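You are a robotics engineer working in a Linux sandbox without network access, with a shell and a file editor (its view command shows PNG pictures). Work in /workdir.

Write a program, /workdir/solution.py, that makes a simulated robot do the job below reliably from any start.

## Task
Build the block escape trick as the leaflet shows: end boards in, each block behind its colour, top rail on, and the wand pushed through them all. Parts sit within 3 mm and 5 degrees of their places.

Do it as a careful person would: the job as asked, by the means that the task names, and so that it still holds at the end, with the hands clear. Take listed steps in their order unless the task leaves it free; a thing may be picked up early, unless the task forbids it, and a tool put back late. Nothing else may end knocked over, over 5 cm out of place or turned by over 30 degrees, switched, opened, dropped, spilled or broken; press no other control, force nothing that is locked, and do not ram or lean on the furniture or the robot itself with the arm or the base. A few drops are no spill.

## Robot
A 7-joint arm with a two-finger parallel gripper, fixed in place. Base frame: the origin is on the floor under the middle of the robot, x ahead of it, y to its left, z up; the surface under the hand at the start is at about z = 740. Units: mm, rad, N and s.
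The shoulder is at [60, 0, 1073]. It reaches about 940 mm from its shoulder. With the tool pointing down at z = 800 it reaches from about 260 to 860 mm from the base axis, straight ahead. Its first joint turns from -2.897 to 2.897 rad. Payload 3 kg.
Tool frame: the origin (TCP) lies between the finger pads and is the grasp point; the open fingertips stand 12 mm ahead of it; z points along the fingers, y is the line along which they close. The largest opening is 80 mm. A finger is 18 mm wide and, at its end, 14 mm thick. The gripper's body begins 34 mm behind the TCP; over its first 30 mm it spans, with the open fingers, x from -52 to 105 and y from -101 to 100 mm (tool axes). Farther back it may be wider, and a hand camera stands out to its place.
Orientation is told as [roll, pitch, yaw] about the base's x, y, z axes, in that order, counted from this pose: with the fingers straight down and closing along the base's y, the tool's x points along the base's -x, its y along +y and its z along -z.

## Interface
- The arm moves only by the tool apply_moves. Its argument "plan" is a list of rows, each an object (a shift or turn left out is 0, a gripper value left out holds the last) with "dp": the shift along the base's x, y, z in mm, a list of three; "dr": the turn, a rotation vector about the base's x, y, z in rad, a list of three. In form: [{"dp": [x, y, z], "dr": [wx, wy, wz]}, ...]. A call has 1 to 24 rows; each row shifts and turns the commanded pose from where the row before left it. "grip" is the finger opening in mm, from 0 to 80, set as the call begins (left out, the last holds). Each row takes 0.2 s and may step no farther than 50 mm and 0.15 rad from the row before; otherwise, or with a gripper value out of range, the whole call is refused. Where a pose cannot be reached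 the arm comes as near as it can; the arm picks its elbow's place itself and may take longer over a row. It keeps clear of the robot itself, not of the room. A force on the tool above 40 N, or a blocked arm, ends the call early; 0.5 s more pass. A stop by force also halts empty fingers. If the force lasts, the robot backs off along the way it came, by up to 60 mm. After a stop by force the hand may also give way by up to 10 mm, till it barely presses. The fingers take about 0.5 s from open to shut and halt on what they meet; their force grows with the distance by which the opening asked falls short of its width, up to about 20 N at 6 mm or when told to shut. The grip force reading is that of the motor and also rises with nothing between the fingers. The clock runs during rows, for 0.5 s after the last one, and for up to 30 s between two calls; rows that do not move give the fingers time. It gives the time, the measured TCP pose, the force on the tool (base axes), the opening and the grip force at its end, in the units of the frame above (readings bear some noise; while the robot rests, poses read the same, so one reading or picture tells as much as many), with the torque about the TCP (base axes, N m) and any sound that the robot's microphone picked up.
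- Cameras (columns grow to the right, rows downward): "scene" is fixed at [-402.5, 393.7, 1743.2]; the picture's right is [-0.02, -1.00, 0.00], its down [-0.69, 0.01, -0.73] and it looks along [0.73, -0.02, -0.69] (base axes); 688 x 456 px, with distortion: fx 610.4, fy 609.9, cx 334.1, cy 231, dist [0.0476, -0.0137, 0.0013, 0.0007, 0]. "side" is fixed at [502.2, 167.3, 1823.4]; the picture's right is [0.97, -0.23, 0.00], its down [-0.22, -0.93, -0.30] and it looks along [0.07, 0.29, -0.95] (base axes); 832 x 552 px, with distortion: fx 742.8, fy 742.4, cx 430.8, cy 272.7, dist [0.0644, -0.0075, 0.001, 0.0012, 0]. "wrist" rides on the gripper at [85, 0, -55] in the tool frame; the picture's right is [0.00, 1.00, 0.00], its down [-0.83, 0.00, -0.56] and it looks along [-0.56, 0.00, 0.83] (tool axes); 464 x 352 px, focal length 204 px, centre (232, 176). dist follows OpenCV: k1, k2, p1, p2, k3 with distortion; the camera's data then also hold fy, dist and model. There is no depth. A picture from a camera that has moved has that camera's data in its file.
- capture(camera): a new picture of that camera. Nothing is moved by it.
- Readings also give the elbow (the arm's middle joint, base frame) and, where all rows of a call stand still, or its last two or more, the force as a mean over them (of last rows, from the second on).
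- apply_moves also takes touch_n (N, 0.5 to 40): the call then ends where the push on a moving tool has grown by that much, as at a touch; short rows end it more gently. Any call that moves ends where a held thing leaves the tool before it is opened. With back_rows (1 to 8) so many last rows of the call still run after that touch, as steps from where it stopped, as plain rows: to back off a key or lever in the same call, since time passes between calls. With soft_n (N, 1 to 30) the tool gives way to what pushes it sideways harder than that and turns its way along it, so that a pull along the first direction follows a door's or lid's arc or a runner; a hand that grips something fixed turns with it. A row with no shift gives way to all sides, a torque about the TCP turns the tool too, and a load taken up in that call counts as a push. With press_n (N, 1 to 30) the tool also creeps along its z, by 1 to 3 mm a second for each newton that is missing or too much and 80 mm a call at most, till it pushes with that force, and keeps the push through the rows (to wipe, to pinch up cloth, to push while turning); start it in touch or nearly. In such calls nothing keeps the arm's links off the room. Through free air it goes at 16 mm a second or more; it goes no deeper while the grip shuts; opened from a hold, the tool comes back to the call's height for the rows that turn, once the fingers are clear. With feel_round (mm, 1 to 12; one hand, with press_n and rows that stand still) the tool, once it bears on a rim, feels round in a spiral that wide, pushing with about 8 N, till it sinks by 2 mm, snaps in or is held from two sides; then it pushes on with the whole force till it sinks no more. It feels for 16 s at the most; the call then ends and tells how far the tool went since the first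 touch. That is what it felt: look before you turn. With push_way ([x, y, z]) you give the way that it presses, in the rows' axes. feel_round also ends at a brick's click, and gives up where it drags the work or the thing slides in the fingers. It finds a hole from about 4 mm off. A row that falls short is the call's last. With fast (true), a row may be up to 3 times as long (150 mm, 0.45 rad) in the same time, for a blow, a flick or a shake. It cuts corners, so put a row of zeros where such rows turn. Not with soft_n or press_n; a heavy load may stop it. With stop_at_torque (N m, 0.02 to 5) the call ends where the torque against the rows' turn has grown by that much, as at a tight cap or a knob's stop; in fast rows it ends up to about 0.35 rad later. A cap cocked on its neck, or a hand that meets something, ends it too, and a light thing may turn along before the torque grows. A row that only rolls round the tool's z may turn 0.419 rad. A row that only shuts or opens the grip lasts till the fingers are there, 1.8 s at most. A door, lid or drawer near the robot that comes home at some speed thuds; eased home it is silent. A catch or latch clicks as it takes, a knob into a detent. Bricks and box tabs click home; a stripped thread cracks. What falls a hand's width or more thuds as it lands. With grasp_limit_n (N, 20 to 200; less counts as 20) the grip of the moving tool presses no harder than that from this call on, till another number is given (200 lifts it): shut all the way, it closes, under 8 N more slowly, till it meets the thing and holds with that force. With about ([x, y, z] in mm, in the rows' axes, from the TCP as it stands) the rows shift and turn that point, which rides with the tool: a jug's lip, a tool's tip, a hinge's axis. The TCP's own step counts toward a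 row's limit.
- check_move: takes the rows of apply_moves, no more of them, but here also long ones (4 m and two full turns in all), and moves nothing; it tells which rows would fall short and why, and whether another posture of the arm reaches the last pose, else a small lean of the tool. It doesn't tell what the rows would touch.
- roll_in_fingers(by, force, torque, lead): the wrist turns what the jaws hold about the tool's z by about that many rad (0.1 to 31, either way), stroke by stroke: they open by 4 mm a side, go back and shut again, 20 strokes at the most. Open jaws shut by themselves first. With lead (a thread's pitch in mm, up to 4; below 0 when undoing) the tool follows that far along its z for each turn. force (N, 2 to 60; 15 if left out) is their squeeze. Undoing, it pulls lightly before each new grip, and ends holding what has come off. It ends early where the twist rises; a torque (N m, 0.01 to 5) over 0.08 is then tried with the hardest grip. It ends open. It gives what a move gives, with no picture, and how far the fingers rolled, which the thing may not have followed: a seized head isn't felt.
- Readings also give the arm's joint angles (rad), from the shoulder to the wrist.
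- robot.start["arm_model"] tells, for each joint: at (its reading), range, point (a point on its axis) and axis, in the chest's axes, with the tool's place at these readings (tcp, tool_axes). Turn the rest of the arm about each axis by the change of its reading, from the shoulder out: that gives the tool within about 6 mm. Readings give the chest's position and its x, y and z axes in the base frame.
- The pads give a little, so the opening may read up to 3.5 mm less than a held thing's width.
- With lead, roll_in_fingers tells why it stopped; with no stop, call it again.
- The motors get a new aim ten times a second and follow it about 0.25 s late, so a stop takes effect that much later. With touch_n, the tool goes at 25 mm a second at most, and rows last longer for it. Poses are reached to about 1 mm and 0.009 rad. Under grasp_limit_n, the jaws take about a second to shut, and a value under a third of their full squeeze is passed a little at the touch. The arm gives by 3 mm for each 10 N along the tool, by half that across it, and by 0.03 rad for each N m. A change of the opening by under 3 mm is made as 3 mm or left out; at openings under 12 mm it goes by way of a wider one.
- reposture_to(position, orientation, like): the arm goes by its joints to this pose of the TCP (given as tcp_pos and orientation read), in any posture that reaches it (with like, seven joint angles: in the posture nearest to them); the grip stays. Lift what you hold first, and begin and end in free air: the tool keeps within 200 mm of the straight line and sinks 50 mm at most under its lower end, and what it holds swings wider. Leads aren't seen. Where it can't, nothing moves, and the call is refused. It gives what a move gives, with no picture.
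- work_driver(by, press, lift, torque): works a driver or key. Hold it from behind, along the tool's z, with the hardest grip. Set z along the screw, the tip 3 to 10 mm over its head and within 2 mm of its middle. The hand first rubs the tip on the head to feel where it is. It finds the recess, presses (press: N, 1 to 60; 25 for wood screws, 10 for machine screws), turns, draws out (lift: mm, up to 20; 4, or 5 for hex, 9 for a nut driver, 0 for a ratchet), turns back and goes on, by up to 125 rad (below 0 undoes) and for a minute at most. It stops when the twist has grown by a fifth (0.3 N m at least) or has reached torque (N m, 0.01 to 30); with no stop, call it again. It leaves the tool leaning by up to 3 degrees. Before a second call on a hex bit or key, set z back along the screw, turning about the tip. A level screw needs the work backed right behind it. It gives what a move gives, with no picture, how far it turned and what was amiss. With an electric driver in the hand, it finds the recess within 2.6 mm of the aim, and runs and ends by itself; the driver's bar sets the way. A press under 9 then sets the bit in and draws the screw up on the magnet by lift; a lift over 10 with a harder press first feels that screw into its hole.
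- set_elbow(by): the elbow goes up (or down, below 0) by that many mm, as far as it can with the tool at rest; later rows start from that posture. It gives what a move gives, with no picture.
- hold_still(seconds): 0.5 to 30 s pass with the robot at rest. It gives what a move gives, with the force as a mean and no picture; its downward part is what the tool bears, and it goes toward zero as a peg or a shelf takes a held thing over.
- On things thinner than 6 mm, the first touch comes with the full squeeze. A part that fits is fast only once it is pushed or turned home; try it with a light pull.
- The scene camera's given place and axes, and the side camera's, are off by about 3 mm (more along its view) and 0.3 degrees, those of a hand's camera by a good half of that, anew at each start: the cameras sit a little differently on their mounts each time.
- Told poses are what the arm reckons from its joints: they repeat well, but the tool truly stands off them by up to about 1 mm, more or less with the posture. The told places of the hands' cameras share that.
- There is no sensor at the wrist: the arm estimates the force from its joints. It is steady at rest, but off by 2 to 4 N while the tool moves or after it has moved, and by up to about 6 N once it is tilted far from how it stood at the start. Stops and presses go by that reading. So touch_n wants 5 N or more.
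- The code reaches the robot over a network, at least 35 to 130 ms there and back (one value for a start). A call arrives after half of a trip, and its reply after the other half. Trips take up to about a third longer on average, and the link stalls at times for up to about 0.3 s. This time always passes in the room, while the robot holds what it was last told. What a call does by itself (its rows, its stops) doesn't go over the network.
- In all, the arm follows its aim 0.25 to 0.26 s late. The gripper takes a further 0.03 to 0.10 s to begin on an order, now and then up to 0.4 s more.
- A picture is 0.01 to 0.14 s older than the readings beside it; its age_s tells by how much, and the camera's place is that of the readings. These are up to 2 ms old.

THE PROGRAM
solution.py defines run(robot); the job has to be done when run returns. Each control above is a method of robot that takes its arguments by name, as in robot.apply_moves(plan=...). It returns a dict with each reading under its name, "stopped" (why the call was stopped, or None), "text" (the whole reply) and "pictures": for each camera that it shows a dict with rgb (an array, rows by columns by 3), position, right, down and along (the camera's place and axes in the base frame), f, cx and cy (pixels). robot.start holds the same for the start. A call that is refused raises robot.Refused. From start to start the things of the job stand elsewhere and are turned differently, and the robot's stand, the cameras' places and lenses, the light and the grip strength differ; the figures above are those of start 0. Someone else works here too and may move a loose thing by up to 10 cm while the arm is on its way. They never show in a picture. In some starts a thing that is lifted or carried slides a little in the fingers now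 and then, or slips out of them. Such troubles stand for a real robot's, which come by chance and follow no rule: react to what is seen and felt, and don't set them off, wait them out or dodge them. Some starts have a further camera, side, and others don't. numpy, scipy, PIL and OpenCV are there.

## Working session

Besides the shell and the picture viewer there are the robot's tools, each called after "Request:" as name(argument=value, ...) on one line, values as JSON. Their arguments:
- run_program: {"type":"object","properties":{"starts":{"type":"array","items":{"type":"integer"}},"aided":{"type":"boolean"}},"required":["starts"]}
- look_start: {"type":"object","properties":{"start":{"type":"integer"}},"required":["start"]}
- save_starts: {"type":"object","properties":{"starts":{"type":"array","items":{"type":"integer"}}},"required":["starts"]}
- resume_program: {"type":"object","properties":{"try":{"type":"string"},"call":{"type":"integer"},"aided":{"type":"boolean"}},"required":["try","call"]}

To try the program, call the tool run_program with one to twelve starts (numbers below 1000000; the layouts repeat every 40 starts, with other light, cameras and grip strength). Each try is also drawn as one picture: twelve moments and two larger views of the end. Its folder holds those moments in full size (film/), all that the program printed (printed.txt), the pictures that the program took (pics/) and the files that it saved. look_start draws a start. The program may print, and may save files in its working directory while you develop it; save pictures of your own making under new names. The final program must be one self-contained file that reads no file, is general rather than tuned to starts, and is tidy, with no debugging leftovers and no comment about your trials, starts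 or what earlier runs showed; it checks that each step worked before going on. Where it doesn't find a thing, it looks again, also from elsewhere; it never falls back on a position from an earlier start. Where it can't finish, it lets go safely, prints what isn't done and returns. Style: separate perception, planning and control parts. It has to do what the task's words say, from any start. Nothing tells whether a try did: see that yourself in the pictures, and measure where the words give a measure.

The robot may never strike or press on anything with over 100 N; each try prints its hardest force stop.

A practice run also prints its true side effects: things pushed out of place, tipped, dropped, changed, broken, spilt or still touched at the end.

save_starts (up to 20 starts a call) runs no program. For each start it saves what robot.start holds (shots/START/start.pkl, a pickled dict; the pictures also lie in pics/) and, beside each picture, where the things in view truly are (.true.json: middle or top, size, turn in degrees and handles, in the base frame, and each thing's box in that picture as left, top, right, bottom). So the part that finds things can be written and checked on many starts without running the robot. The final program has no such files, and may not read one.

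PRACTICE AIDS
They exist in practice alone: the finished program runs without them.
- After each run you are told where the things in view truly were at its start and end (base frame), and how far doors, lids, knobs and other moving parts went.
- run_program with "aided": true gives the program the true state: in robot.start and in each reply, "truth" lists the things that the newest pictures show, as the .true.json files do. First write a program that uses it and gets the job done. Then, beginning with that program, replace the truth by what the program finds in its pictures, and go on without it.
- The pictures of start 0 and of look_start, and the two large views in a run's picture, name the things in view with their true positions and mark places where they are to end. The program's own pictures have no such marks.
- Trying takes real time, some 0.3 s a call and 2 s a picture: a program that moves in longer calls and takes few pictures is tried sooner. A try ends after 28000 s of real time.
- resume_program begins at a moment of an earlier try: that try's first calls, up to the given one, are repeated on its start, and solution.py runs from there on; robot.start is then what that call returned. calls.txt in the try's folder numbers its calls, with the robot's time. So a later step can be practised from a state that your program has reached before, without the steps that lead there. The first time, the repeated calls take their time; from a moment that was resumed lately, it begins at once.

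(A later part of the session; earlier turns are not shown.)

```bash
cd /workdir; cat src/25_scene.py
```

```text
SEATED = 2.5, 4 * DEG


class Sighting:
    """How much the views speak for a shape at a pose: in all (gain), and for each sample in sight (quality)."""

    def __init__(self, shape, pose, views, blockers, match=0.0):
        (self.gain,), (self.sight,) = rate(shape, pose[None], views, 0.5, blockers=blockers)
        self.pose, self.match, self.quality = pose, match, self.gain / max(self.sight, 15)
        self.merit = self.quality + self.match

    @staticmethod
    def of(shape, fit, views, blockers):
        """That of a fit or, if the views clearly bear it out better, that of one of its lookalikes."""
        match = fit.match if fit.seen > 15 else 0.0
        sightings = [Sighting(shape, fit.pose @ other, views, blockers, match) for other in shape.lookalikes]
        return max(sightings, key=lambda one: one.gain - 0.2 * one.sight + 2.0 * (one is sightings[0]))

    def beats(self, other, share, lead):
        return self.gain > other.gain + share * abs(other.gain) + lead


def workplace(step):
    """Places on a grid over all that lies ahead of the robot."""
    places = disc(np.zeros(2), 1050, step)
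    return places[(np.linalg.norm(places, axis=1) > 400) & (np.abs(np.arctan2(*places.T[::-1]) - 0.5) < 1.5)]


class Thing:
    def __init__(self, name, shape):
        self.name, self.shape = name, shape
        self.pose = self.seat = self.whereabouts = None
        self.views, self.places = [], []

    def lose(self, whereabouts):
        self.pose, self.seat, self.views, self.whereabouts = None, None, [], whereabouts[:2].copy()


class Scene:
    """What is known of the things on the table, and of the camera."""

    def __init__(self):
        self.plinth = Thing('plinth', PLINTH)
        self.block_tray, self.wand_tray = Thing('block tray', BLOCK_TRAY), Thing('wand tray', WAND_TRAY)
        self.basket, self.leaflet = Thing('basket', BASKET), Thing('leaflet', LEAFLET)
        self.boards = [Thing('end board', BOARD) for _ in range(2)]
        self.blocks = {colour: Thing(colour + ' block', shape) for colour, shape in BLOCKS.items()}
        self.rail, self.wand = Thing('top rail', RAIL), Thing('wand', WAND)
        self.furniture = [self.plinth, self.block_tray, self.wand_tray, self.basket, self.leaflet]
        self.parts = [*self.blocks.values(), *self.boards, self.rail, self.wand]
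        self.mount, self.cast = np.eye(4), 1.0
        self.overview, self.dots = [], []

    def solids(self, *without):
        things = [t for t in self.furniture + self.parts if t.pose is not None and t not in without]
        return sum((t.shape.solids.at(t.pose) for t in things), Boxes())

    def blockers(self, *things):
        return self.solids(*things, self.block_tray, self.wand_tray).grown(-0.3)

    def outside(self, places):
        """How far places lie outside the space between the robot and the large things, where there may be walls."""
        known = np.concatenate([self.solids(*self.parts).corners()[:, :2], disc(np.zeros(2), 450, 50)])
        borders = ConvexHull(known).equations
        return (places @ borders[:, :2].T + borders[:, 2]).max(1)

    def seated(self):
        return [part for part in self.parts if part.seat is not None]

    def vacant(self, part):
        """Those of a part's places that no other part is in."""
        return [place for place in part.places if all(other.seat is not place for other in self.parts if other is not part)]

    def loose(self, *without):
        return [part for part in self.parts if part.seat is None and part.pose is not None and part not in without]

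    def take_overview(self, views):
        self.overview, self.cast = views, colour_cast(views)
        for view in views:
            view.cast = self.cast

    def calibrate(self, views):
        """Finds how the camera truly sits on the hand, from views of the plinth from several sides."""
        pose = self.plinth.pose
        for group, blur, give in ((views + self.overview, 5, 2.5), (views, 2, 1.0)):
            level = upright(*pose[:2, 3], TABLE + PLINTH_TOP, yaw_of(pose))
            fit = Fit(PLINTH, level, group, slack((10, 10, 0.1), (0.05, 0.05, 3)), blur=blur,
                      mount=slack([give] * 3, [0.08 * give] * 3))
            pose = Sighting.of(PLINTH, fit, group, Boxes()).pose
        if fit.match > 0.4:
            self.mount = inverse(views[0].told) @ views[0].pose
            self.plinth.pose, self.plinth.views = pose, views
        for view in self.overview:
            view.pose = view.told @ self.mount
        return fit.match > 0.4

    def read_dots(self, views):
        """Notes the colours of the plinth's dots, from one end to the other; tells whether each is plain to see."""
        dots = carry(self.plinth.pose, [(x, DOT_Y, PLINTH_TOP) for x in POCKET_X])
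        seen = sum(np.array([pick(view.evidence(colour, 1), view.project(dots), cv2.BORDER_CONSTANT) for colour in BLOCKS])
                   for view in views)
        shares = seen[..., 0] / np.maximum(seen[..., 1], 1)
        order = max(itertools.permutations(range(6)), key=lambda rows: shares[rows, range(6)].sum())
        if shares[order, range(6)].min() < 0.2:
            return False
        self.dots = [list(BLOCKS)[row] for row in order]
        self.plinth.shape = plinth_shape(self.dots)
        return True

    def polish(self, thing, pose, views, blockers):
        """Fits a thing that is near this pose. A part may be askew; print on other things may mislead the fit."""
        shape = thing.shape
        level = Sighting.of(shape, Fit(shape, pose, views, RESTING, blockers, blur=2.5), views, blockers)
        if thing in self.parts:
            other = Sighting.of(shape, Fit(shape, level.pose, views, ASKEW, blockers, blur=4), views, blockers)
        else:
            other = Sighting(shape, pose, views, blockers, level.match)
        return other if other.beats(level, 0.12, 3) else level

    def adopt(self, thing, poses, views, expected=False):
        """Takes the best of these poses for the thing's, if the views bear it out; a pose in its place counts for more."""
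        blockers = self.blockers(thing)
        sightings = [self.polish(thing, pose, views, blockers) for pose in poses]
        best = max(sightings, key=lambda one: one.gain * (1.5 if self.seat_of(thing, one.pose) else 1.0))
        tests = best.quality > thing.shape.least, best.merit > (0.66 if thing in self.parts else 0.5)
        if not (any(tests) if expected else all(tests)):
            return False
        sunk = TABLE - thing.shape.solids.at(best.pose).corners()[:, 2].min() if thing in self.parts else 0
        thing.pose, thing.views = moved(best.pose, max(sunk, 0) * Z), list(views)
        return True

    def is_backdrop(self, poses):
        """Whether poses are, as the leaflet's is, farther off than the plinth and facing the robot."""
        places, nearest = poses[:, :2, 3], 0 if self.plinth.pose is None else np.linalg.norm(self.plinth.pose[:2, 3])
        return ((unit(places) * poses[:, :2, 1]).sum(1) > 0.5) & (np.linalg.norm(places, axis=1) > nearest)

    def locate(self, thing, views, centre=None, radius=140, leaning=False):
        """Searches the views for a thing, round a centre or everywhere, and in its places on the plinth."""
        if thing is self.plinth and self.seated():
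            return self.locate_assembly(views, centre, radius)
        shape = thing.shape
        places = workplace(shape.step) if centre is None else disc(centre, radius, shape.step)
        poses = resting_poses(shape, places, 1.4 * shape.step, shape.rests)
        if thing is self.leaflet:
            poses = poses[self.is_backdrop(poses)]
        if thing not in self.parts:
            return self.adopt(thing, search(shape, poses, shape.step, views)[:3], views)
        ground = Ground(self.solids(thing, *self.loose()))
        groups = [search(shape, ground.settle(shape, poses), shape.step, views, ground)]
        if leaning:
            step = 1.4 * shape.step
            poses = ground.prop(shape, resting_poses(shape, disc(centre, radius, step), 1.4 * step, shape.leans))
            groups.append(search(shape, poses, step, views, freedoms=(SLIDING, TIPPING)))
        found = [pose for group in groups for pose in group[shape.solids.clearance(group, self.solids(thing)) > -7][:4]]
        seats = [place.pose for place in self.vacant(thing)]
        if seats:
            seats = map(self.in_holes, range(-264, 265, 6)) if thing is self.wand else seats
            blockers = self.blockers(thing)
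            found.append(max(seats, key=lambda seat: Sighting(shape, seat, views, blockers).gain))
        return bool(found) and self.adopt(thing, found, views)

    def nearby(self, shape, pose, views, blockers, step=3.0):
        """The best pose within a few steps of this one."""
        changes = steps_of(shape, SLIDING * [[1], [1], [0.7]], step * np.array([0, -1, 1, -2, 2, -3, 3]))
        return search(shape, spun(pose[None], changes)[0], step, views, blockers=blockers)[0]

    def track(self, thing, views):
        """Finds a thing again in new views; tells whether it still is about where it was, as far as they show."""
        if thing is self.wand and thing.seat and abs(self.wand_offset()) < 40:
            return self.track_in_holes(views)
        before, earlier, blockers = thing.pose, thing.views[-2:], self.blockers(thing)
        if not self.adopt(thing, [before, self.nearby(thing.shape, before, views, blockers)], views, expected=True):
            return Sighting(thing.shape, before, views, blockers).sight < 20
        if earlier and np.linalg.norm(thing.pose[:3, 3] - before[:3, 3]) < 3:
            self.adopt(thing, [thing.pose], earlier + views, expected=True)
        return True

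    def track_in_holes(self, views):
        """Finds how far the wand is in, where little more than its tips may show; tells whether it may be there."""
        blockers, offset = self.blockers(self.wand), self.wand_offset()
        stiffness = slack((2, 0.7, 0.7), (0.01, 0.2, 0.2), self.plinth.pose[:3, :3])

        def fitted_near(middle):
            fits = (Fit(WAND, self.in_holes(middle + step), views, stiffness, blockers) for step in (0, -2, 2, -4, 4))
            return max((Sighting.of(WAND, fit, views, blockers) for fit in fits), key=lambda sighting: sighting.merit)

        likeliest = max(offset + np.arange(-100, 101, 2), key=lambda at: Sighting(WAND, self.in_holes(at), views, blockers).gain)
        firm, slid = fitted_near(offset), fitted_near(likeliest)
        best = slid if slid.quality > WAND.least and slid.beats(firm, 0.1, 3) else firm
        if best.quality > 0.15:
            self.wand.pose = best.pose
        return best.sight < 45 or best.quality > 0.1

    def in_sight(self, thing, view):
        corners = thing.shape.solids.at(thing.pose).corners()
        depths = carry(inverse(view.pose), corners)[:, 2]
        ahead = (depths > 0) & (depths < 280 + 2 * thing.shape.radius)
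        hidden = (self.blockers(thing) + view.hand).hide(corners + 2 * Z, view.eye)
        return np.mean(ahead & view.frames(view.project(corners)) & ~hidden) > 0.6

    def refresh(self, things, views):
        """Looks near by for those of the things that the views do not show where they are believed to be."""
        for thing in things:
            showing = [view for view in views if thing.pose is not None and self.in_sight(thing, view)]
            if not showing:
                continue
            shape, earlier, blockers = thing.shape, thing.views, self.blockers(thing)
            old = Sighting(shape, thing.pose, showing, blockers)
            if old.quality < 0.8 * shape.least and self.locate(thing, views, old.pose[:3, 3], 115):
                if Sighting(shape, thing.pose, views, blockers).gain < 1.5 * max(old.gain, 0) + 12:
                    thing.pose, thing.views = old.pose, earlier

    def assembly(self):
        """The plinth and the parts that are seated in it, as one shape."""
        members = [(thing.shape, inverse(self.plinth.pose) @ thing.pose) for thing in [self.plinth] + self.seated()]
        return joined(members, PLINTH.step, least=0.18)

    def over_assembly(self, whole, pose):
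        """What may hide the assembly at a pose: other things, and its own members."""
        return self.blockers(self.plinth, *self.seated()) + whole.solids.at(pose).grown(-ROUNDING)

    def sight_assembly(self, whole, pose, views):
        return Sighting(whole, pose, views, self.over_assembly(whole, pose))

    def locate_assembly(self, views, centre, radius):
        whole, blockers = self.assembly(), self.blockers(self.plinth, *self.seated())
        poses = resting_poses(whole, disc(centre, radius, whole.step), 1.4 * whole.step, whole.rests)
        fits = (Fit(whole, pose, views, RESTING, blockers) for pose in [self.plinth.pose, *search(whole, poses, whole.step, views)[:2]])
        best = max((self.sight_assembly(whole, fit.pose, views) for fit in fits), key=lambda sighting: sighting.gain)
        if best.quality < whole.least or best.gain < 50:
            return False
        self.move_plinth(best.pose)
        return True

    def track_plinth(self, views):
        """Fits the plinth anew, for it may be nudged and the arm errs in each posture; tells whether it may be there."""
        whole, pose = self.assembly(), self.plinth.pose
        fit = Fit(PLINTH, pose, views, slack((1, 1, 0.7), (0.1, 0.1, 0.15)), self.blockers(self.plinth))
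        best = self.sight_assembly(whole, fit.pose if fit.match > 0.45 and apart(fit.pose, pose)[0] < 2.5 else pose, views)
        if best.sight > 120 and best.quality < 0.45:
            near = self.nearby(whole, pose, views, self.over_assembly(whole, pose), step=2.5)
            fit = Fit(whole, near, views, slack((2, 2, 0.7), (0.1, 0.1, 0.5)), self.blockers(self.plinth, *self.seated()))
            nudged = self.sight_assembly(whole, fit.pose, views)
            best = nudged if nudged.quality > 0.27 and nudged.beats(best, 0.25, 20) else best
        self.move_plinth(best.pose)
        return best.sight < 120 or best.quality > 0.12

    def is_shoved(self, before, after):
        """Whether the end board ahead of the wand went along with the camera from one view to the next."""
        pose = min((board.pose for board in self.boards), key=lambda pose: np.linalg.norm(pose[:3, 3] - before.eye))
        points = carry(pose, spots([0], range(-27, 28), range(-20, 30))['point'])

        def mismatch(share):
            way = share * (after.eye - before.eye)
            return min(before.mismatch(points, after, points + way + aside * pose[:3, 1]) for aside in range(-5, 6))

        return min(mismatch(0.8), mismatch(0.95)) < 0.5 * min(mismatch(0), 1)

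    def move_plinth(self, pose):
        for part in self.seated():
            part.pose, part.views = pose @ inverse(self.plinth.pose) @ part.pose, []
        self.plinth.pose = pose

    def in_holes(self, offset):
        """The pose of the wand as it lies in the holes, so far off the middle; an end that stands far out droops."""
        mouth = np.sign(offset) * (SLOT_X + 6)
        droop = np.sign(offset) * np.interp(abs(offset), (123, 135, 158, 178), (0, 1, 1, 4)) * DEG
        return self.plinth.pose @ shift(mouth, 0, WAND_Z) @ turn(Y * droop) @ shift(offset - mouth)

    def levelled_wand(self):
        return WAND.nearest(self.in_holes(0) @ shift(self.wand_offset()), self.wand.pose)

    def wand_offset(self):
        return (inverse(self.plinth.pose) @ self.wand.pose)[0, 3]

    def seat_of(self, part, pose):
        """The place that a part is in at this pose, if any; the wand has its place once its tip is in a hole."""
        if part is self.wand and part.places:
            axis = carry(inverse(self.in_holes(0)) @ pose, np.outer(np.linspace(-WAND_END, WAND_END, 50), X))
            inmost = axis[np.abs(axis[:, 0]).argmin()]
            inside = abs(inmost[0]) < SLOT_X and np.hypot(*inmost[1:]) < 7 and abs(unit(axis[-1] - axis[0])[0]) > 0.98
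            return part.places[0] if inside else None
        return next((p for p in self.vacant(part) if np.less(part.shape.distance(pose, p.pose), SEATED).all()), None)

    def track_held(self, thing, view):
        """Finds how a thing sits between the fingers, where it may have slid or swung."""
        shape, axes, blockers = thing.shape, view.tool[:3, :3], self.blockers(thing)
        swings = np.arange(-0.55, 0.56, 3.5 / shape.radius)
        changes = np.array([(x, 0, z, 0, swing, 0) for x, z in disc(np.zeros(2), 20, 4) for swing in swings])
        starts = view.tool @ spun(np.eye(4)[None], changes)[0] @ inverse(view.tool) @ thing.pose
        far = search(shape, starts, 4.0, [view], freedoms=[np.kron(np.eye(2), axes.T)[[2, 0, 4]]], blockers=blockers)

        def fitted(start, shifts, turns, blur):
            return Sighting.of(shape, Fit(shape, start, [view], slack(shifts, turns, axes), blockers, blur), [view], blockers)

        options = [(0.0, fitted(thing.pose, (1, 0.4, 0.7), (0.5, 0.7, 0.3), 2)), (0.07, fitted(thing.pose, (3, 0.5, 3), (1, 3, 0.5), 4))]
        options += [(0.17, fitted(start, (3, 0.5, 3), (5, 4, 0.5), 3)) for start in far[:3]]
        _, best = max(options, key=lambda option: option[1].merit - option[0])
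        if best.merit < 0.5:
            return False
        thing.pose = best.pose
        return True

    def bare_table(self, places, radius):
        """Which of the places have bare table all round them in the overview."""
        points = np.insert(places[:, None] + disc(np.zeros(2), radius, radius / 2), 2, TABLE, axis=2)
        seen = sum(pick(view.evidence('oak', 3), view.project(points), cv2.BORDER_CONSTANT) for view in self.overview)
        return (seen[..., 0] > 0.4 * np.maximum(seen[..., 1], 0.5)).all(1)
```

```bash
cd /workdir; cat src/30_planning.py
```

```text
# ======================================================================================
# Planning
# ======================================================================================

SHOULDER = np.array([60.0, 0.0])
COLUMN = (Boxes.rod(TABLE, 930, 82) + Boxes.rod(930, 1250, 135)).at(shift(*SHOULDER) @ turn(-Y * QUARTER))
ROOM = COLUMN + Boxes.spanning((-1500, 1500, -1500, 1500, TABLE - 100, TABLE), (-400, 60, -100, 100, TABLE, 1250))
STANDOFF, LIFT, RELEASE = 70.0, 45.0, 9.0
CRUISE, SURVEY_CLEAR = TABLE + 125, TABLE + 335
MOST_LEAN = 57 * DEG
HANDY = 530.0  # the distance from the shoulder at which the hand is freest


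def polar(poses):
    """Poses of the tool as radius, azimuth, height, yaw against the azimuth, pitch and roll."""
    out = poses[..., :2, 3] - SHOULDER
    azimuth = np.arctan2(out[..., 1], out[..., 0])
    axes = poses @ TOOL_DOWN
    twist = wrap(np.arctan2(axes[..., 1, 0], axes[..., 0, 0]) - azimuth - 45 * DEG) + 45 * DEG
    pitch, roll = -np.arcsin(np.clip(axes[..., 2, 0], -1, 1)), np.arctan2(axes[..., 2, 1], axes[..., 2, 2])
    return np.stack([np.linalg.norm(out, axis=-1), azimuth, poses[..., 2, 3], twist, pitch, roll], -1)


def from_polar(rows):
    return np.array([tool_pose([*(SHOULDER + radius * np.array([np.cos(azimuth), np.sin(azimuth)])), z],
                               azimuth + twist, pitch, roll) for radius, azimuth, z, twist, pitch, roll in rows])


def lean(tools):
    return np.arccos(np.clip(-tools[..., 2, 2], -1, 1))


def effort(starts, goals):
    """A small cost of going from poses to others, by which a plan that is under way is kept."""
    change = np.abs(polar(goals) - polar(starts))
    return 0.1 * change[..., 3] + 0.5 * (change @ (1, 600, 1, 100, 100, 100) > 25)


def outward(point):
    """The azimuth of a point as seen from the shoulder."""
    return np.arctan2(*(point[:2] - SHOULDER)[::-1])


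def heading_of(picture):
    """The azimuth of the place on the table that a fixed camera looks at."""
    eye, along = np.array(picture['position']), np.array(picture['along'])
    return np.arctan2(*(eye + along * (TABLE - eye[2]) / along[2])[1::-1])


def survey_sweeps(heading):
    """Poses from which the camera looks straight down from high up: a first sweep, and two for a second look."""
    def pose(azimuth, radius):
        azimuth = heading + azimuth * DEG
        tool = tool_pose((0, 0, 0), azimuth + QUARTER, CAMERA_TILT)
        return moved(tool, (radius * np.cos(azimuth), radius * np.sin(azimuth), 1170) - (tool @ CAMERA_MOUNT)[:3, 3])

    return [[pose(azimuth, radius) for azimuth in azimuths]
            for radius, azimuths in ((650, (-32, -5, 22, 48)), (560, (62, 35, 8, -19)), (690, (-50, -20, 10, 40)))]


class Reach:
    """The arm's kinematics, with its elbow up."""

    def __init__(self, model, chest, home):
        self.points, self.axes = carry(chest, model['point']), unit(np.array(model['axis']) @ chest[:3, :3].T)
        self.home, self.at = home, np.array(model['at'])
        self.low, self.high = np.array(model['range']).T
        self.low[3], self.high[3], self.low[5] = 0.72, 3.0, 0.1

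    def forward(self, angles):
        poses = np.tile(np.eye(4), (len(angles), 1, 1))
        axes, points = [], []
        for axis, point, change in zip(self.axes, self.points, (angles - self.at).T):
            axes.append(poses[:, :3, :3] @ axis)
            points.append(poses[:, :3, :3] @ point + poses[:, :3, 3])
            link = np.tile(np.eye(4), (len(angles), 1, 1))
            link[:, :3, :3] = Rotation.from_rotvec(np.outer(change, axis)).as_matrix()
            link[:, :3, 3] = point - link[:, :3, :3] @ point
            poses = poses @ link
        poses = poses @ self.home
        return poses, np.concatenate([np.cross(axes, poses[:, :3, 3] - points) / 300, axes], 2).transpose(1, 2, 0)

    def margin(self, goals):
        """How far the joints stay from their limits at these poses; below 0 where one is out of reach."""
        change = polar(goals) - polar(self.home)
        angles = np.tile([self.at[0], 0.3, 0, 1.9, 0, 0.9, self.at[6]], (len(goals), 1))
        angles[:, 0] += change[:, 1]
        angles[:, 6] -= change[:, 3]
        left = np.arange(len(goals))
        for _ in range(14):
            poses, jacobian = self.forward(angles[left])
            jacobian[:, :, 2] = 0
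            turns = Rotation.from_matrix(goals[left, :3, :3] @ poses[:, :3, :3].transpose(0, 2, 1)).as_rotvec()
            miss = np.hstack([(goals[left] - poses)[:, :3, 3] / 300, turns])
            across = jacobian.transpose(0, 2, 1)
            step = (across @ np.linalg.solve(jacobian @ across + 1e-3 * np.eye(6), miss[..., None]))[..., 0]
            angles[left] += step / np.maximum(1, 2 * np.abs(step).max(1, keepdims=True))
            angles[:, 3] = np.maximum(angles[:, 3], 0.6)
            left = left[np.linalg.norm(miss, axis=1) >= 0.005]
            if not len(left):
                break
        margin = np.minimum(angles - self.low, self.high - angles).min(1)
        margin[left] = -1.0
        return margin


GRASP = np.dtype([('pose', 'f8', (4, 4)), ('width', 'f8'), ('cost', 'f8')])


def both_ways(*amounts):
    return sorted({way * amount for amount in amounts for way in (-1, 1)})


def pinches(axis, width, point, depths, cost=0.0, pitches=(0, 10, 20, 35, 45)):
    """Poses of the tool in a part's frame that close along an axis; depths tell how far the TCP stays back."""
    square = np.roll(axis, 1)
    angles = sorted({(quarter + pitch) % 360 for quarter in (0, 90, 180, 270) for pitch in both_ways(*pitches)})
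    found = []
    for angle, way, (depth, extra) in itertools.product(angles, (-1, 1), depths.items()):
        ahead = turn(axis * angle * DEG)[:3, :3] @ square
        found.append((frame(np.cross(way * axis, ahead), way * axis, ahead, point) @ shift(z=-depth), width, cost + extra))
    return np.array(found, GRASP)


def rolled(grasps, roll):
    """The grasps, turned about the part's length by so many degrees."""
    grasps = grasps.copy()
    grasps['pose'] = turn(X * roll * DEG) @ grasps['pose']
    return grasps


def clear_of(shape, grasps):
    grasps = np.concatenate(grasps)
    return grasps[HAND_BODY.clearance(grasps['pose'], shape.solids) > 5]


def block_grasps(shape):
    depths = {6: 0.0, 9: 0.6, 3: 0.6}
    return clear_of(shape, [pinches(axis, CUBE, 0 * X, depths, cost) for axis, cost in ((X, 1.5), (Y, 0), (Z, 0))])


def board_grasps():
    return clear_of(BOARD, [pinches(X, 12, 7 * Z, {2: 0.0, 6: 0.5}), pinches(Y, 44, 3 * Z, {3: 1.0, 8: 1.3, 13: 2.0})])


def rail_grasps():
    """The rail is best held near its middle, yet with a mortise in sight; a grasp across its edges adds reach."""
    groups = []
    for x, roll in itertools.product(both_ways(0, 30, 50, 64, 108, 120), both_ways(0, 4, 8, 11, 13, 15)):
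        depths = {4: 0.0, 6.5: 0.5} if not roll else {5: 0.0, 8: 0.8}
        group = pinches(Y, 38 + 0.15 * abs(roll), x * X, depths, 0.4 * abs(roll) + 2 * bool(roll), (0, 10, 20, 30))
        towards = x * np.sign(group['pose'][:, 0, 0])
        group['cost'] += (abs(x) / 66) ** 3 + 1.5 * (towards < 45) + 2.5 * (x == 0)
        groups.append(rolled(group[np.abs(group['pose'][:, 2, 2]) > 0.75], roll))
    return clear_of(RAIL, groups)


def wand_grasps(offsets, rolls, depths):
    groups = [pinches(Y, 12, x * X, depths, pitches=(0, 10, 15, 20, 30)) for x in both_ways(*offsets)]
    return clear_of(WAND, [rolled(group[group['pose'][:, 2, 2] < -0.8], roll) for group in groups for roll in rolls])


def threading_grasps():
    """The wand is best held near its middle, and so that the camera sees its far end."""
    grasps = wand_grasps((5, 30, 60, 110), both_ways(0, 10, 20, 30), {4: 0.0, 7.5: 1.0})
    ends = [carry(inverse(pose), -np.sign(pose[0, 0]) * WAND_END * X) for pose in grasps['pose']]
    hidden = [PALM.grown(margin).hide(np.array(ends), CAMERA_MOUNT[:3, 3]) for margin in (1, 4)]
    grasps['cost'] += (grasps['pose'][:, 0, 3] / 80) ** 2 + 2.5 * hidden[0] + hidden[1]
    return grasps


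GRASPS = {BOARD: board_grasps(), RAIL: rail_grasps(), WAND: threading_grasps(),
          **{shape: block_grasps(shape) for shape in BLOCKS.values()}}
PUSHING_GRASPS = wand_grasps((30, 60, 90, 115, 130, 139, 143, 146), both_ways(0, 5, 10, 20), {1: 0.0, 4: 0.2, 7.5: 0.8})


class Load:
    """A thing in the hand, the grasp that holds it, and the pose of the tool that took it up."""

    def __init__(self, thing, grasp):
        self.thing, self.grasp = thing, grasp.copy()
        self.origin, self.misses = thing.pose @ grasp['pose'], 0

    def allow_for(self, error):
        """Takes in that part of the tool's error in grasping which the closing fingers do not take out."""
        move, spin = difference(np.eye(4), error)
        self.grasp['pose'] = self.grasp['pose'] @ shift(move[0], 0, move[2]) @ turn(Y * spin[1])

    def catch(self, tool, width):
        """Takes in that the thing has sunk by about the length of the pads, and is now held at that width."""
        self.grasp['pose'], self.grasp['width'] = inverse(moved(self.pose(tool), -20 * Z)) @ tool, width

    def pose(self, tool):
        return tool @ inverse(self.grasp['pose'])

    def solids(self):
        return self.thing.shape.solids.at(self.pose(np.eye(4)))


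def body(gap, load):
    """The hand and what it holds, in the tool frame."""
    hand = HAND_BODY + fingers(gap)
    return hand + load.solids() if load else hand


class Place:
    """Where a part is to be let go: a pose in the frame of an anchor, or of the base without one.

    The part comes in straight from hover mm back, and is between the walls that take it for the last entry mm.
    It may stop short by the leeway.
    """

    def __init__(self, anchor, local, hover, entry, leeway=2.2, back=Z, cost=0.0):
        self.anchor, self.local, self.local_back = anchor, local, back
        self.hover, self.entry, self.leeway, self.cost, self.misses = hover, entry, leeway, cost, 0

    @property
    def pose(self):
        return self.anchor.pose @ self.local if self.anchor else self.local

    @property
    def back(self):
        return self.anchor.pose[:3, :3] @ self.local_back if self.anchor else self.local_back


def assign_places(scene):
    """Gives each part its places on the plinth, and returns the parts in the leaflet's steps."""
    plinth = scene.plinth
    slots = [Place(plinth, shift(way * SLOT_X, 0, BOARD_Z), hover=45, entry=12) for way in (-1, 1)]
    for board in scene.boards:
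        board.places = slots
    for x, colour in zip(POCKET_X, scene.dots):
        scene.blocks[colour].places = [Place(plinth, shift(x, 0, BLOCK_Z), hover=48, entry=5)]
    scene.rail.places = [Place(plinth, shift(z=RAIL_Z), hover=28, entry=13.5)]
    scene.wand.places = [Place(plinth, shift(way * out, 0, BLOCK_Z), hover=SLOT_X + 28 + WAND_END - out,
                               entry=SLOT_X + 6 + WAND_END - out, leeway=30, back=way * X, cost=out / 40 - 0.5 * way)
                         for way in (-1, 1) for out in (93, 123, 153, 183)]
    blocks = list(scene.blocks.values())
    return [scene.boards, blocks[:3], blocks[3:], [scene.rail], [scene.wand]]


class Planner:
    def __init__(self, scene, reach):
        self.scene, self.reach = scene, reach
        self.failed = []

    def obstacles(self, *without):
        """The room and the things in it; those that are only roughly known are taken as larger."""
        rough = (self.scene.basket, self.scene.leaflet)
        bulky = sum((t.shape.solids.at(t.pose).grown(5) for t in rough if t.pose is not None), ROOM)
        return bulky + self.scene.solids(*rough, *without)

    def failures(self, poses):
        """How often the hand has failed to get to each of these poses."""
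        return sum((np.abs((poses - pose) * (60, 60, 60, 1)).max((-1, -2)) < 8 for pose in self.failed), np.zeros(poses.shape[:-2]))

    def strain(self, stops, widths, wider, obstacles):
        """How awkward each row of tool poses is, with the fingers wider by each of some amounts; infinite if it cannot be."""
        base = 2.5 * lean(stops[:, 0]) + 3 * lean(stops[:, 0]) ** 2 + 2.0 * self.failures(stops).max(1)
        cost = np.tile(base, (len(wider), 1))

        def charge(rows, chosen, measure, least, ample, price):
            chosen = chosen & np.isfinite(rows).any(0)
            if chosen.any():
                room = measure(stops[chosen].reshape(-1, 4, 4)).reshape(-1, stops.shape[1]).min(1)
                lack = np.maximum(ample - room, 0) / (ample - least)
                rows[:, chosen] += np.where(room < least, np.inf, price * (lack + 2 * lack ** 4))

        for (k, extra), width in itertools.product(enumerate(wider), np.unique(widths)):
            charge(cost[k:k + 1], widths == width, lambda poses: fingers(width, extra).clearance(poses, obstacles, 4.0), 0, 4, 1.2)
        charge(cost, True, lambda poses: HAND_BODY.clearance(poses, obstacles, 10.0), 1, 10, 1.2)
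        charge(cost, True, self.reach.margin, 0, 0.15, 0.6)
        return cost

    def picking(self, thing, pose, grasps):
        """The cost of each grasp on a thing that lies at a pose, and the best opening for it."""
        tools, wider = pose @ grasps['pose'], np.array([14, 9, 6])
        stops = np.stack([tools @ shift(z=-back) for back in (0, 25, STANDOFF)] + [moved(tools, LIFT * Z)], 1)
        costs = self.strain(stops, grasps['width'], wider, self.obstacles(thing)) + 0.1 * (14 - wider[:, None])
        return costs.min(0) + grasps['cost'], grasps['width'] + wider[costs.argmin(0)]

    def is_free(self, thing, place):
        scene, solids = self.scene, thing.shape.solids
        return (all(part.seat is not place for part in scene.seated())
                and solids.clearance(place.pose, scene.solids(thing, *scene.seated(), *scene.furniture))[0] > 0
                and solids.clearance(moved(place.pose, place.back * place.hover), self.obstacles(thing))[0] > 3)

    def placing(self, thing, places, grasps, grace=0.0):
        """For each grasp: the least cost of letting the thing go at one of the places, which, and the tool's pose."""
        obstacles, symmetries = self.obstacles(thing).grown(-grace), np.array(thing.shape.symmetries)
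        best, which, goals = np.full(len(grasps), np.inf), np.zeros(len(grasps), int), np.zeros((len(grasps), 4, 4))
        for index, place in enumerate(places):
            tools = place.pose @ symmetries[:, None] @ grasps['pose']
            way, grasp = np.nonzero(lean(tools) < (33 * DEG if thing.shape is WAND else MOST_LEAN))
            if not len(way) or not self.is_free(thing, place):
                continue
            tools = tools[way, grasp]
            hovers = moved(tools, place.back * place.hover)
            stops = np.stack([tools, (tools + hovers) / 2, hovers, moved(hovers, LIFT * Z), tools @ shift(z=-STANDOFF)], 1)
            blind = tools[:, :3, 0] @ place.back < -0.85
            cost = (self.strain(stops, grasps['width'][grasp], [RELEASE], obstacles)[0] + place.cost + 3.0 * blind
                    + effort(thing.pose @ grasps['pose'][grasp], hovers))
            for k in np.nonzero(np.isfinite(cost))[0]:
                if cost[k] < best[grasp[k]]:
                    best[grasp[k]], which[grasp[k]], goals[grasp[k]] = cost[k], index, tools[k]
        return best, which, goals

    def good_grasps(self, thing, pose, grasps, hand, most=240):
        """Those of the grasps that can be made on the thing at a pose, the easiest first, with costs and openings."""
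        grasps = grasps[lean(pose @ grasps['pose']) < MOST_LEAN]
        cost, gaps = self.picking(thing, pose, grasps)
        cost += effort(hand, pose @ grasps['pose'] @ shift(z=-STANDOFF))
        order = np.argsort(cost)[:min(np.isfinite(cost).sum(), most)]
        return grasps[order], cost[order], gaps[order]

    def grasp(self, thing, hand, direct=True, indirect=True):
        """The grasp and the opening by which to take a part to its place or, failing that, to a spare place."""
        grasps, cost, gaps = self.good_grasps(thing, thing.pose, GRASPS[thing.shape], hand)
        if direct and len(grasps):
            total = cost + self.placing(thing, thing.places, grasps)[0]
            if np.isfinite(total.min()):
                return grasps[total.argmin()], gaps[total.argmin()]
        spare = self.spare_place(thing, grasps, cost) if indirect and len(grasps) else None
        return spare and (grasps[spare[1]], gaps[spare[1]])

    @contextlib.contextmanager
    def supposing(self, changes):
        """Lets some parts be at other poses, or at none, for a while."""
        before = {part: part.pose for part in changes}
        for part, pose in changes.items():
            part.pose = pose
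        yield
        for part, pose in before.items():
            part.pose = pose

    def around(self, thing, reach):
        """The loose parts within that distance of the thing or of its places, the nearest first."""
        solids = sum((thing.shape.solids.at(spot.pose) for spot in [thing, *thing.places]), Boxes())
        gaps = {part: part.shape.solids.clearance(part.pose, solids, reach)[0] for part in self.scene.loose()}
        return sorted((part for part in gaps if gaps[part] < reach), key=gaps.get)

    def hindrance(self, thing, hand):
        """A loose part that can be moved and that, alone or together with others, keeps the thing from its place."""
        def frees(group):
            with self.supposing(dict.fromkeys(group)):
                return self.grasp(thing, hand)

        parts = [part for part in self.around(thing, 110.0) if part is not thing]
        parts = [part for part in parts if self.grasp(part, hand, direct=False)] if frees(parts) else []
        groups = [[part] for part in parts] + [parts[:count] for count in range(2, len(parts) + 1)]
        return next((group[-1] for group in groups if frees(group)), None)

    def drags(self, part, hand):
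        """Ways to draw a low part along with the shut fingers on its top, as (cost, part, pose of the tool, shift)."""
        solids, others, found = part.shape.solids, self.obstacles(part), []
        heights = solids.at(part.pose).corners()[:, 2]
        top = np.append(part.pose[:2, 3], heights.max())
        tools = np.array([tool_pose(top, yaw * DEG, pitch * DEG) @ shift(9 * np.sign(pitch), 0, -12)
                          for yaw in range(0, 360, 10) for pitch in both_ways(0, 15, 35)])
        for angle, length in itertools.product(yaw_of(part.pose) + np.arange(16) * np.pi / 8, (20, 35)):
            way = length * np.array([np.cos(angle), np.sin(angle), 0])
            room = solids.clearance([moved(part.pose, share * way + 3 * Z) for share in (0.3, 0.6, 1)], others, 3.0)
            if room.min() > -1 and np.ptp(heights) < 1.4 * CUBE:
                stops = np.stack([moved(tools, step + rise * Z) for step in (0 * way, way) for rise in (0, STANDOFF)], 1)
                cost = self.strain(stops, np.zeros(len(tools)), [0], others)[0] + effort(hand, tools)
                remote = abs(np.linalg.norm((top + way)[:2] - SHOULDER) - HANDY) / 40
                found.append((cost.min() + remote - 0.3 * room[-1] - length / 20, part, tools[cost.argmin()], way))
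        return [drag for drag in found if np.isfinite(drag[0])]

    def drag(self, thing, hand):
        """A way to draw the thing, or a part next to it, aside; if possible so that the thing can then be gripped."""
        rated = [drag for part in self.around(thing, 30.0) for drag in self.drags(part, hand)]
        drags = [drag[1:] for drag in sorted(rated, key=lambda drag: drag[0])]
        for part, tool, way in drags:
            with self.supposing({part: moved(part.pose, way)}):
                if len(self.good_grasps(thing, thing.pose, GRASPS[thing.shape], hand)[0]):
                    return part, tool, way
        return min(drags, key=lambda drag: drag[0] is not thing, default=None)

    def spare_poses(self, thing):
        """Ways to set a thing down on bare table, those that are near and have room first."""
        shape, places = thing.shape, workplace(45)
        places = places[(np.abs(np.linalg.norm(places - SHOULDER, axis=1) - HANDY) < 150) & (self.scene.outside(places) < 0)]
        poses = resting_poses(shape, places[self.scene.bare_table(places, 50)], shape.radius / 4, shape.rests)
        ends = poses[:, None, :2, 3] + shape.solids.corners()[[0, 7]] @ poses[:, :2, :3].transpose(0, 2, 1)
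        poses = poses[self.scene.bare_table(ends.reshape(-1, 2), 25).reshape(-1, 2).all(1)]
        room = shape.solids.clearance(poses, self.scene.solids(thing), 60.0)
        cost = np.linalg.norm(poses[:, :2, 3] - thing.pose[:2, 3], axis=1) - 6 * room
        return poses[[k for k in np.argsort(cost) if room[k] > 25]]

    def spare_place(self, thing, grasps, costs):
        """A place on the table from which the part can go on to its own, or else be set upright first."""
        poses, onward = self.spare_poses(thing)[:150], GRASPS[thing.shape]
        direct = self.placing(thing, thing.places, onward)[0]
        if not np.isfinite(direct).any():
            return None
        standing = [Place(None, pose, hover=LIFT, entry=0) for pose in poses[poses[:, 2, 2] > 0.9][:16]]
        return (self.stopover(thing, poses, grasps, costs, direct)
                or self.stopover(thing, poses, grasps, costs, self.placing(thing, standing, onward)[0]))

    def stopover(self, thing, poses, grasps, costs, onward_costs):
        """The best place, near one of the poses, for changing a grasp for an onward one, and which grasp that is."""
        onward, found = GRASPS[thing.shape].copy(), []
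        onward['cost'] += onward_costs
        onward = onward[np.argsort(onward['cost'])[:np.isfinite(onward['cost']).sum()]]
        for pose in poses:
            usable = onward[lean(pose @ onward['pose']) < MOST_LEAN][:60]
            later = self.picking(thing, pose, usable)[0].min(initial=np.inf)
            if np.isfinite(later):
                places = [Place(None, moved(pose, rise * Z), hover=LIFT, entry=0, leeway=8, cost=rise) for rise in (0, 5, 12)]
                cost, which, _ = self.placing(thing, places, grasps)
                best = (costs + cost).argmin()
                found += [((costs + cost)[best] + later, places[which[best]], best)] if np.isfinite(cost[best]) else []
            if len(found) == 8:
                break
        return min(found, key=lambda f: f[0])[1:] if found else None

    def place(self, load, places):
        """At which of the places to let go of the load, and the tool's pose there; at need the fingers may graze."""
        for grace in (0.0, 1.0):
            cost, which, goals = self.placing(load.thing, places, load.grasp[None], grace)
            if np.isfinite(cost[0]):
                return places[which[0]], goals[0]
        return None

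    def stroke(self, wand, hand):
        """For the wand that is part way in: a grasp on its free end, the opening, and the shift to push it by."""
        way_home = -self.scene.wand_offset() * self.scene.plinth.pose[:3, 0]
        grasps, cost, gaps = self.good_grasps(wand, wand.pose, PUSHING_GRASPS, hand, most=700)
        options = []
        for share in np.linspace(1, 0.2, 5) if len(grasps) else ():
            tools = moved(self.scene.levelled_wand() @ grasps['pose'], share * way_home)
            stops = np.stack([tools, moved(tools, -share * way_home / 2), tools @ shift(z=-STANDOFF)], 1)
            total = cost + self.strain(stops, grasps['width'], [RELEASE], self.obstacles(wand))[0]
            total += np.sqrt(1 - share) * (8 + 30 / np.linalg.norm(share * way_home))
            options += [(total.min(), total.argmin(), share)] if np.isfinite(total.min()) else []
        if not options:
            return None
        _, best, share = min(options)
        return grasps[best], gaps[best], share * way_home

    def viewpoint(self, target, distance, yaw, slant, load):
        """A pose from which the camera sees the target well, about from that distance, side and slant."""
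        options = np.array(list(itertools.product(np.arange(-170, 181, 10) * DEG, (-22, -10, 0, 12, 25), (1, 1.3, 1.7, 2.3))))
        towards = unit(np.array([-np.sin(25 * DEG), 0.5 if load else 0.0, np.cos(25 * DEG)]))
        tools = np.array([tool_pose(target, yaw + side, pitch * DEG)
                          @ shift(*(-CAMERA_MOUNT[:3, 3] - towards * distance * scale)) for side, pitch, scale in options])
        cost = np.abs(options[:, 0]) + 2 * np.abs((25 - options[:, 1]) * DEG - slant) + 2 * options[:, 2]
        cost += 2 * self.failures(tools)
        obstacles = self.obstacles(load and load.thing)
        tall = self.scene.solids(*self.scene.parts, self.scene.plinth, self.scene.block_tray, self.scene.wand_tray)
        cost += 3 * tall.hide((tools @ CAMERA_MOUNT)[:, :3, 3], np.asarray(target, float))
        fine = (body(MAX_GAP, load).clearance(tools, obstacles) > 20) & (self.reach.margin(tools) > 0.08)
        fine &= (tools[:, 2, 3] > CRUISE - 25) & (self.scene.outside(tools[:, :2, 3]) < 50)
        return tools[fine][cost[fine].argmin()] if fine.any() else None

    def path(self, start, goal, gap, load):
        """Poses that lead from one to another, over and round the things between, or None."""
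        a, b = polar(start), polar(goal)
        routes = [[a, b]] if apart(start, goal)[0] < 60 or min(a[2], b[2]) > CRUISE else []
        for rise, radii, steep in itertools.product((-30, 0, 40, 90, 160), ((0, 999), (400, 640), (400, 500)), (0, 70)):
            top = max(a[2], b[2], CRUISE + rise) + max(rise, 0) / 2
            out, back = ([end, [*end[:2], min(end[2] + steep, top), *end[3:]], [np.clip(end[0], *radii), end[1], top, *end[3:]]]
                         for end in (a, b))
            routes.append(out + back[::-1])
        obstacles, hand = self.obstacles(load and load.thing), body(gap, load)
        least = min(6, hand.clearance([start, goal], obstacles).min() - 1)
        rated = []
        for route in routes:
            rows = [a]
            for p, q in zip(np.array(route), np.array(route[1:])):
                run = np.linalg.norm((q - p)[:3] * (1, max(p[0], q[0]), 1))
                spin = np.linalg.norm([(q - p)[1] + (q - p)[3], *(q - p)[4:]])
                rows += list(np.linspace(p, q, int(np.ceil(max(run / 36, spin / 0.13))) + 1)[1:])
            poses = from_polar(rows + [b] * (len(rows) == 1))
            room = hand.clearance(poses, obstacles, 28.0)
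            if room.min() > least:
                low = np.maximum(CRUISE - poses[:, 2, 3], 0) / 30
                rated.append((len(poses) + low.sum() + 6 * (((28 - room) / 14) ** 2).sum(), poses))
        for _, poses in sorted(rated, key=lambda r: r[0]):
            if len(poses) < 3 or self.reach.margin(poses[1:-1]).min() > -0.02:
                return poses[1:]
        return None
```

```bash
cd /workdir; sed -n 1,290p src/40_control.py
```

```text
# ======================================================================================
# Control
# ======================================================================================

TOUCH, GENTLY = 7.0, 2.5
WAND_SLACK = 1.4
NUDGES = 1.5 * np.array([(0, 0), (0, 0), (1, 0), (-1, 0), (0, 1), (0, -1), (1, 1), (-1, -1), (1, -1), (-1, 1)])


class Setback(Exception):
    """A step went wrong in a way that a new look and a new try may mend."""


class Trouble(Exception):
    """The job cannot be finished."""


class Arm:
    """The robot's controls, in terms of poses."""

    def __init__(self, robot):
        self.robot = robot
        self.read(robot.start)
        self.aim = self.pose

    def read(self, reply):
        self.pose = tool_pose(reply['tcp_pos'], *reply['orientation'][::-1])
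        self.gap, self.joints = reply['finger_gap'], reply['joint angles']

    def call(self, control, **arguments):
        """Runs a control that moves, and tells whether it ran to its end."""
        try:
            reply = control(**arguments)
        except self.robot.Refused as refusal:
            raise Setback(f'a move was refused ({refusal})') from refusal
        self.read(reply)
        done = not reply['stopped'] and 'out of reach' not in reply['text']
        if not done:
            self.aim = self.pose
        return done

    def follow(self, poses, step=48.0, **options):
        """Goes through the poses in straight lines, in the robot's whole tenths of a mm; tells whether it got there."""
        rows = []
        for pose in poses:
            move, spin = difference(self.aim, pose)
            count = int(max(np.linalg.norm(move) / step, np.linalg.norm(spin) / 0.145)) + 1
            marks = np.linspace(self.aim[:3, 3], pose[:3, 3], count + 1).round(1)
            rows += [{'dp': dp.tolist(), 'dr': (spin / count).tolist()} for dp in np.diff(marks, axis=0).round(1)]
            self.aim = pose
        return all(self.call(self.robot.apply_moves, plan=rows[k:k + 24], **options) for k in range(0, len(rows), 24))

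    def feel(self, pose, step=5.0):
        """Goes slowly towards a pose, and stops at a touch."""
        return self.follow([pose], step=step, touch_n=TOUCH)

    def press(self, poses, **options):
        """Goes through the poses while it presses lightly downward."""
        self.follow(poses, step=4.0, press_n=5, push_way=[0, 0, -1], **options)
        self.aim = self.pose

    def rebase(self):
        """In free air the tool stands at its aim; if not, a press has shifted the aim that the robot keeps."""
        distance, angle = apart(self.aim, self.pose)
        if distance > 1.8 or angle > 1.2 * DEG:
            self.aim = self.pose

    def settle(self, goal, back, lever):
        """Takes out the error across the way back, also that of a point as far from the tool as the lever."""
        for _ in range(3):
            move, spin = difference(self.pose, goal)
            move -= back * (move @ back)
            if np.linalg.norm(move) + lever * np.linalg.norm(spin) < 0.8:
                break
            aim = displaced(self.aim, 0.6 * move, 0.6 * spin)
            self.follow([moved(aim, 4 * back), aim])

    def grip(self, gap):
        self.follow([self.aim] * 3, grip=float(gap))

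    def holds(self, width):
        return -5.0 < self.gap - width < 3.0

    def raise_elbow(self):
        if abs(self.joints[2]) > 0.6:
            self.call(self.robot.set_elbow, by=400)

    def picture(self):
        return self.robot.capture(camera='wrist')['pictures']['wrist']


class Builder:
    """Does the job, step by step, and checks each step."""

    def __init__(self, robot):
        start = robot.start
        self.arm, self.scene, self.load = Arm(robot), Scene(), None
        chest = frame(*start['chest axes'], start['chest position'])
        self.planner = Planner(self.scene, Reach(start['arm_model'], chest, self.arm.pose))
        self.heading = heading_of(start['pictures']['scene'])

    # ---------------------------------------------------------------- moving and looking

    def move(self, poses, **options):
        if not self.arm.follow(poses, **options):
            if not self.has_slipped():
                self.planner.failed.append(poses[-1])
            raise Setback('the arm was stopped on its way')
        self.arm.rebase()

    def travel(self, goal, gap=None):
        path = self.planner.path(self.arm.aim, goal, max(gap or 0, self.arm.gap), self.load)
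        if path is None:
            self.planner.failed.append(goal)
            raise Setback('there is no clear way')
        self.move([*path, goal], **({'grip': float(gap)} if gap else {}))

    def look(self, held=Boxes()):
        if self.load:
            self.load.thing.pose = self.load.pose(self.arm.pose)
        return View(self.arm.picture(), self.arm.pose, self.arm.gap, self.scene.mount, self.scene.cast, held)

    def look_at(self, target, distance, yaws, slant=32 * DEG):
        """Views of a target, with the camera facing about these ways."""
        views = []
        for yaw in yaws:
            pose = self.planner.viewpoint(target, distance, yaw, slant, self.load)
            if pose is not None:
                self.travel(pose)
                views.append(self.look(self.load.solids() if self.load else Boxes()))
        return views

    def has_slipped(self):
        """Whether the load is gone; one that the fingers have caught again at another width is taken to have sunk."""
        arm, load = self.arm, self.load
        if load is None or arm.holds(load.grasp['width']):
            return False
        arm.grip(0)
        if arm.gap < 6:
            return True
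        load.catch(arm.pose, arm.gap)
        return False

    def persist(self, action, *arguments, tries=4):
        """Runs an action till it goes through without a setback."""
        for _ in range(tries):
            try:
                return action(*arguments)
            except Setback as setback:
                reason = setback
                with contextlib.suppress(Setback):
                    self.recover()
        raise Trouble(reason)

    def recover(self):
        """Lifts the hand clear. After a slip the fingers open first, for the load may be caught behind the pads."""
        arm = self.arm
        if self.has_slipped():
            load, self.load = self.load, None
            load.thing.lose(load.pose(arm.pose)[:3, 3])
            arm.grip(load.grasp['width'] + RELEASE)
        elif self.load and self.load.thing.seat:
            self.let_go(self.load.thing.pose)
        if arm.aim[2, 3] < CRUISE - 30:
            arm.feel(moved(arm.aim, (CRUISE - 30 - arm.aim[2, 3]) * Z))
        arm.raise_elbow()

    # ---------------------------------------------------------------- finding the things

    def survey(self):
        """Looks over the table from above, and finds the large things."""
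        scene = self.scene
        self.move([moved(self.arm.aim, max(SURVEY_CLEAR - self.arm.aim[2, 3], 0) * Z)])
        views = []
        for sweep in survey_sweeps(self.heading):
            for pose in sweep:
                self.travel(pose)
                views.append(self.look())
            scene.take_overview(views)
            if all([thing.pose is not None or scene.locate(thing, views) for thing in scene.furniture]):
                break
        if scene.plinth.pose is None:
            raise Trouble('the plinth was not found')

    def calibrate(self):
        """Looks at the plinth from all sides, to learn its place and how the camera sits on the hand."""
        scene = self.scene
        centre = scene.plinth.pose[:3, 3]
        views = self.look_at(centre, 170, outward(centre) + np.array([2, 1, 0, -1]) * QUARTER)
        if not (views and scene.calibrate(views) and scene.read_dots(views)):
            self.hunt(scene.plinth)
            raise Setback('the plinth is not where it was seen')
        for thing in scene.furniture[1:]:
            if thing.pose is not None:
                scene.adopt(thing, [thing.pose], scene.overview + views)

    def find_parts(self):
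        scene = self.scene
        for tray, parts in ((scene.wand_tray, scene.parts[-2:]), (scene.block_tray, scene.parts[:-2])):
            centre = (scene.plinth if tray.pose is None else tray).pose[:3, 3]
            sides = outward(centre) + np.array([-45, 45]) * DEG
            views = (tray is scene.block_tray and self.look_at(centre, 230, sides)) or scene.overview
            for part in parts:
                part.lose(centre)
                scene.locate(part, views, centre, 60 if tray is scene.wand_tray else 140)
        if scene.basket.pose is not None:
            scene.locate(scene.basket, scene.overview + views, scene.basket.pose[:3, 3], 100)
        self.find_lost_parts()

    def find_lost_parts(self):
        for part in self.scene.parts:
            if part.pose is None:
                self.hunt(part)

    def hunt(self, thing):
        """Looks for a thing round where it was last known to be, then farther and farther off."""
        scene = self.scene
        last = thing.whereabouts if thing.pose is None else thing.pose[:2, 3]
        tiles = workplace(190)
        tiles = sorted(tiles[scene.outside(tiles) < 150], key=lambda tile: np.linalg.norm(tile - last))
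        twist = np.clip(polar(self.arm.aim)[3] / DEG - 40, -90, 20)
        for turned, centre in [(0, last), (90, last)] + [(45, tile) for tile in tiles[:14]]:
            sides = outward(centre) + (np.array([0, 80]) + twist + turned) * DEG
            views = self.look_at(np.append(centre, TABLE + 15), 180 + thing.shape.radius, sides)
            if not views:
                continue
            if thing is not scene.plinth and not turned and not scene.track_plinth(views):
                self.hunt(scene.plinth)
            scene.refresh([scene.block_tray, scene.wand_tray] + scene.loose(thing, self.load and self.load.thing), views)
            if scene.locate(thing, views, centre, leaning=True):
                if thing is scene.plinth or self.is_borne_out(thing, sides.mean()):
                    return
                thing.lose(last)
        raise Trouble(f'the {thing.name} was not found')

    def is_borne_out(self, part, yaw):
        """Whether a part that was found is in its place, or else also shows there in a closer look from that side."""
        part.seat = self.scene.seat_of(part, part.pose)
        views = [] if part.seat else self.look_at(part.pose[:3, 3], 110 + part.shape.radius, [yaw])
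        return not views or self.scene.track(part, views)

    def sight_load(self, view):
        if self.has_slipped():
            raise Setback(f'the {self.load.thing.name} slipped out')
        if self.scene.track_held(self.load.thing, view):
            self.load.grasp['pose'] = inverse(self.load.thing.pose) @ view.tool

    def check(self, parts, views):
        """Notes which of the parts the views show in their places."""
        scene = self.scene
        for part in parts:
            if scene.track(part, views):
                part.seat = scene.seat_of(part, part.pose)
            else:
                part.lose(part.pose[:3, 3])

    def inspect(self, parts):
        """Checks the parts from both sides of the plinth; with the wand in, from beyond its ends."""
        plinth, views = self.scene.plinth, []
        out, skew = (WAND_END, 35 * DEG) if self.scene.wand.seat else (0, 0)
        sides = [(way, yaw_of(plinth.pose) + way * QUARTER + skew) for way in (-1, 1)]
        for way, yaw in sorted(sides, key=lambda side: abs(wrap(side[1] - yaw_of(self.arm.aim @ TOOL_DOWN)))):
            views += self.look_at(carry(plinth.pose, (way * out, 0, BLOCK_Z)), 190 - out / 3, [yaw], slant=45 * DEG)
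        if not views:
            raise Setback('there is no place from which to look at the plinth')
        if not self.scene.track_plinth(views):
            self.hunt(plinth)
        self.check(parts, views)

    # ---------------------------------------------------------------- taking hold

    def approach(self, thing, plan):
        """Brings the open hand in front of a grasp that was planned on a look from there; returns that plan."""
        scene = self.scene
        for looks in range(5):
            chosen = plan(thing, self.arm.aim)
            if chosen is None:
                return None
            standoff = thing.pose @ chosen[0]['pose'] @ shift(z=-STANDOFF)
            distance, angle = apart(standoff, self.arm.aim)
            if looks and distance < 20 and angle < 12 * DEG:
                return chosen
            self.travel(standoff, chosen[1])
            view = self.look()
            if thing.seat:
                scene.track_plinth([view])
            if not scene.track(thing, [view]):
                thing.lose(thing.pose[:3, 3])
                raise Setback(f'the {thing.name} is not where it was')
            scene.refresh(scene.loose(thing), [view])
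```

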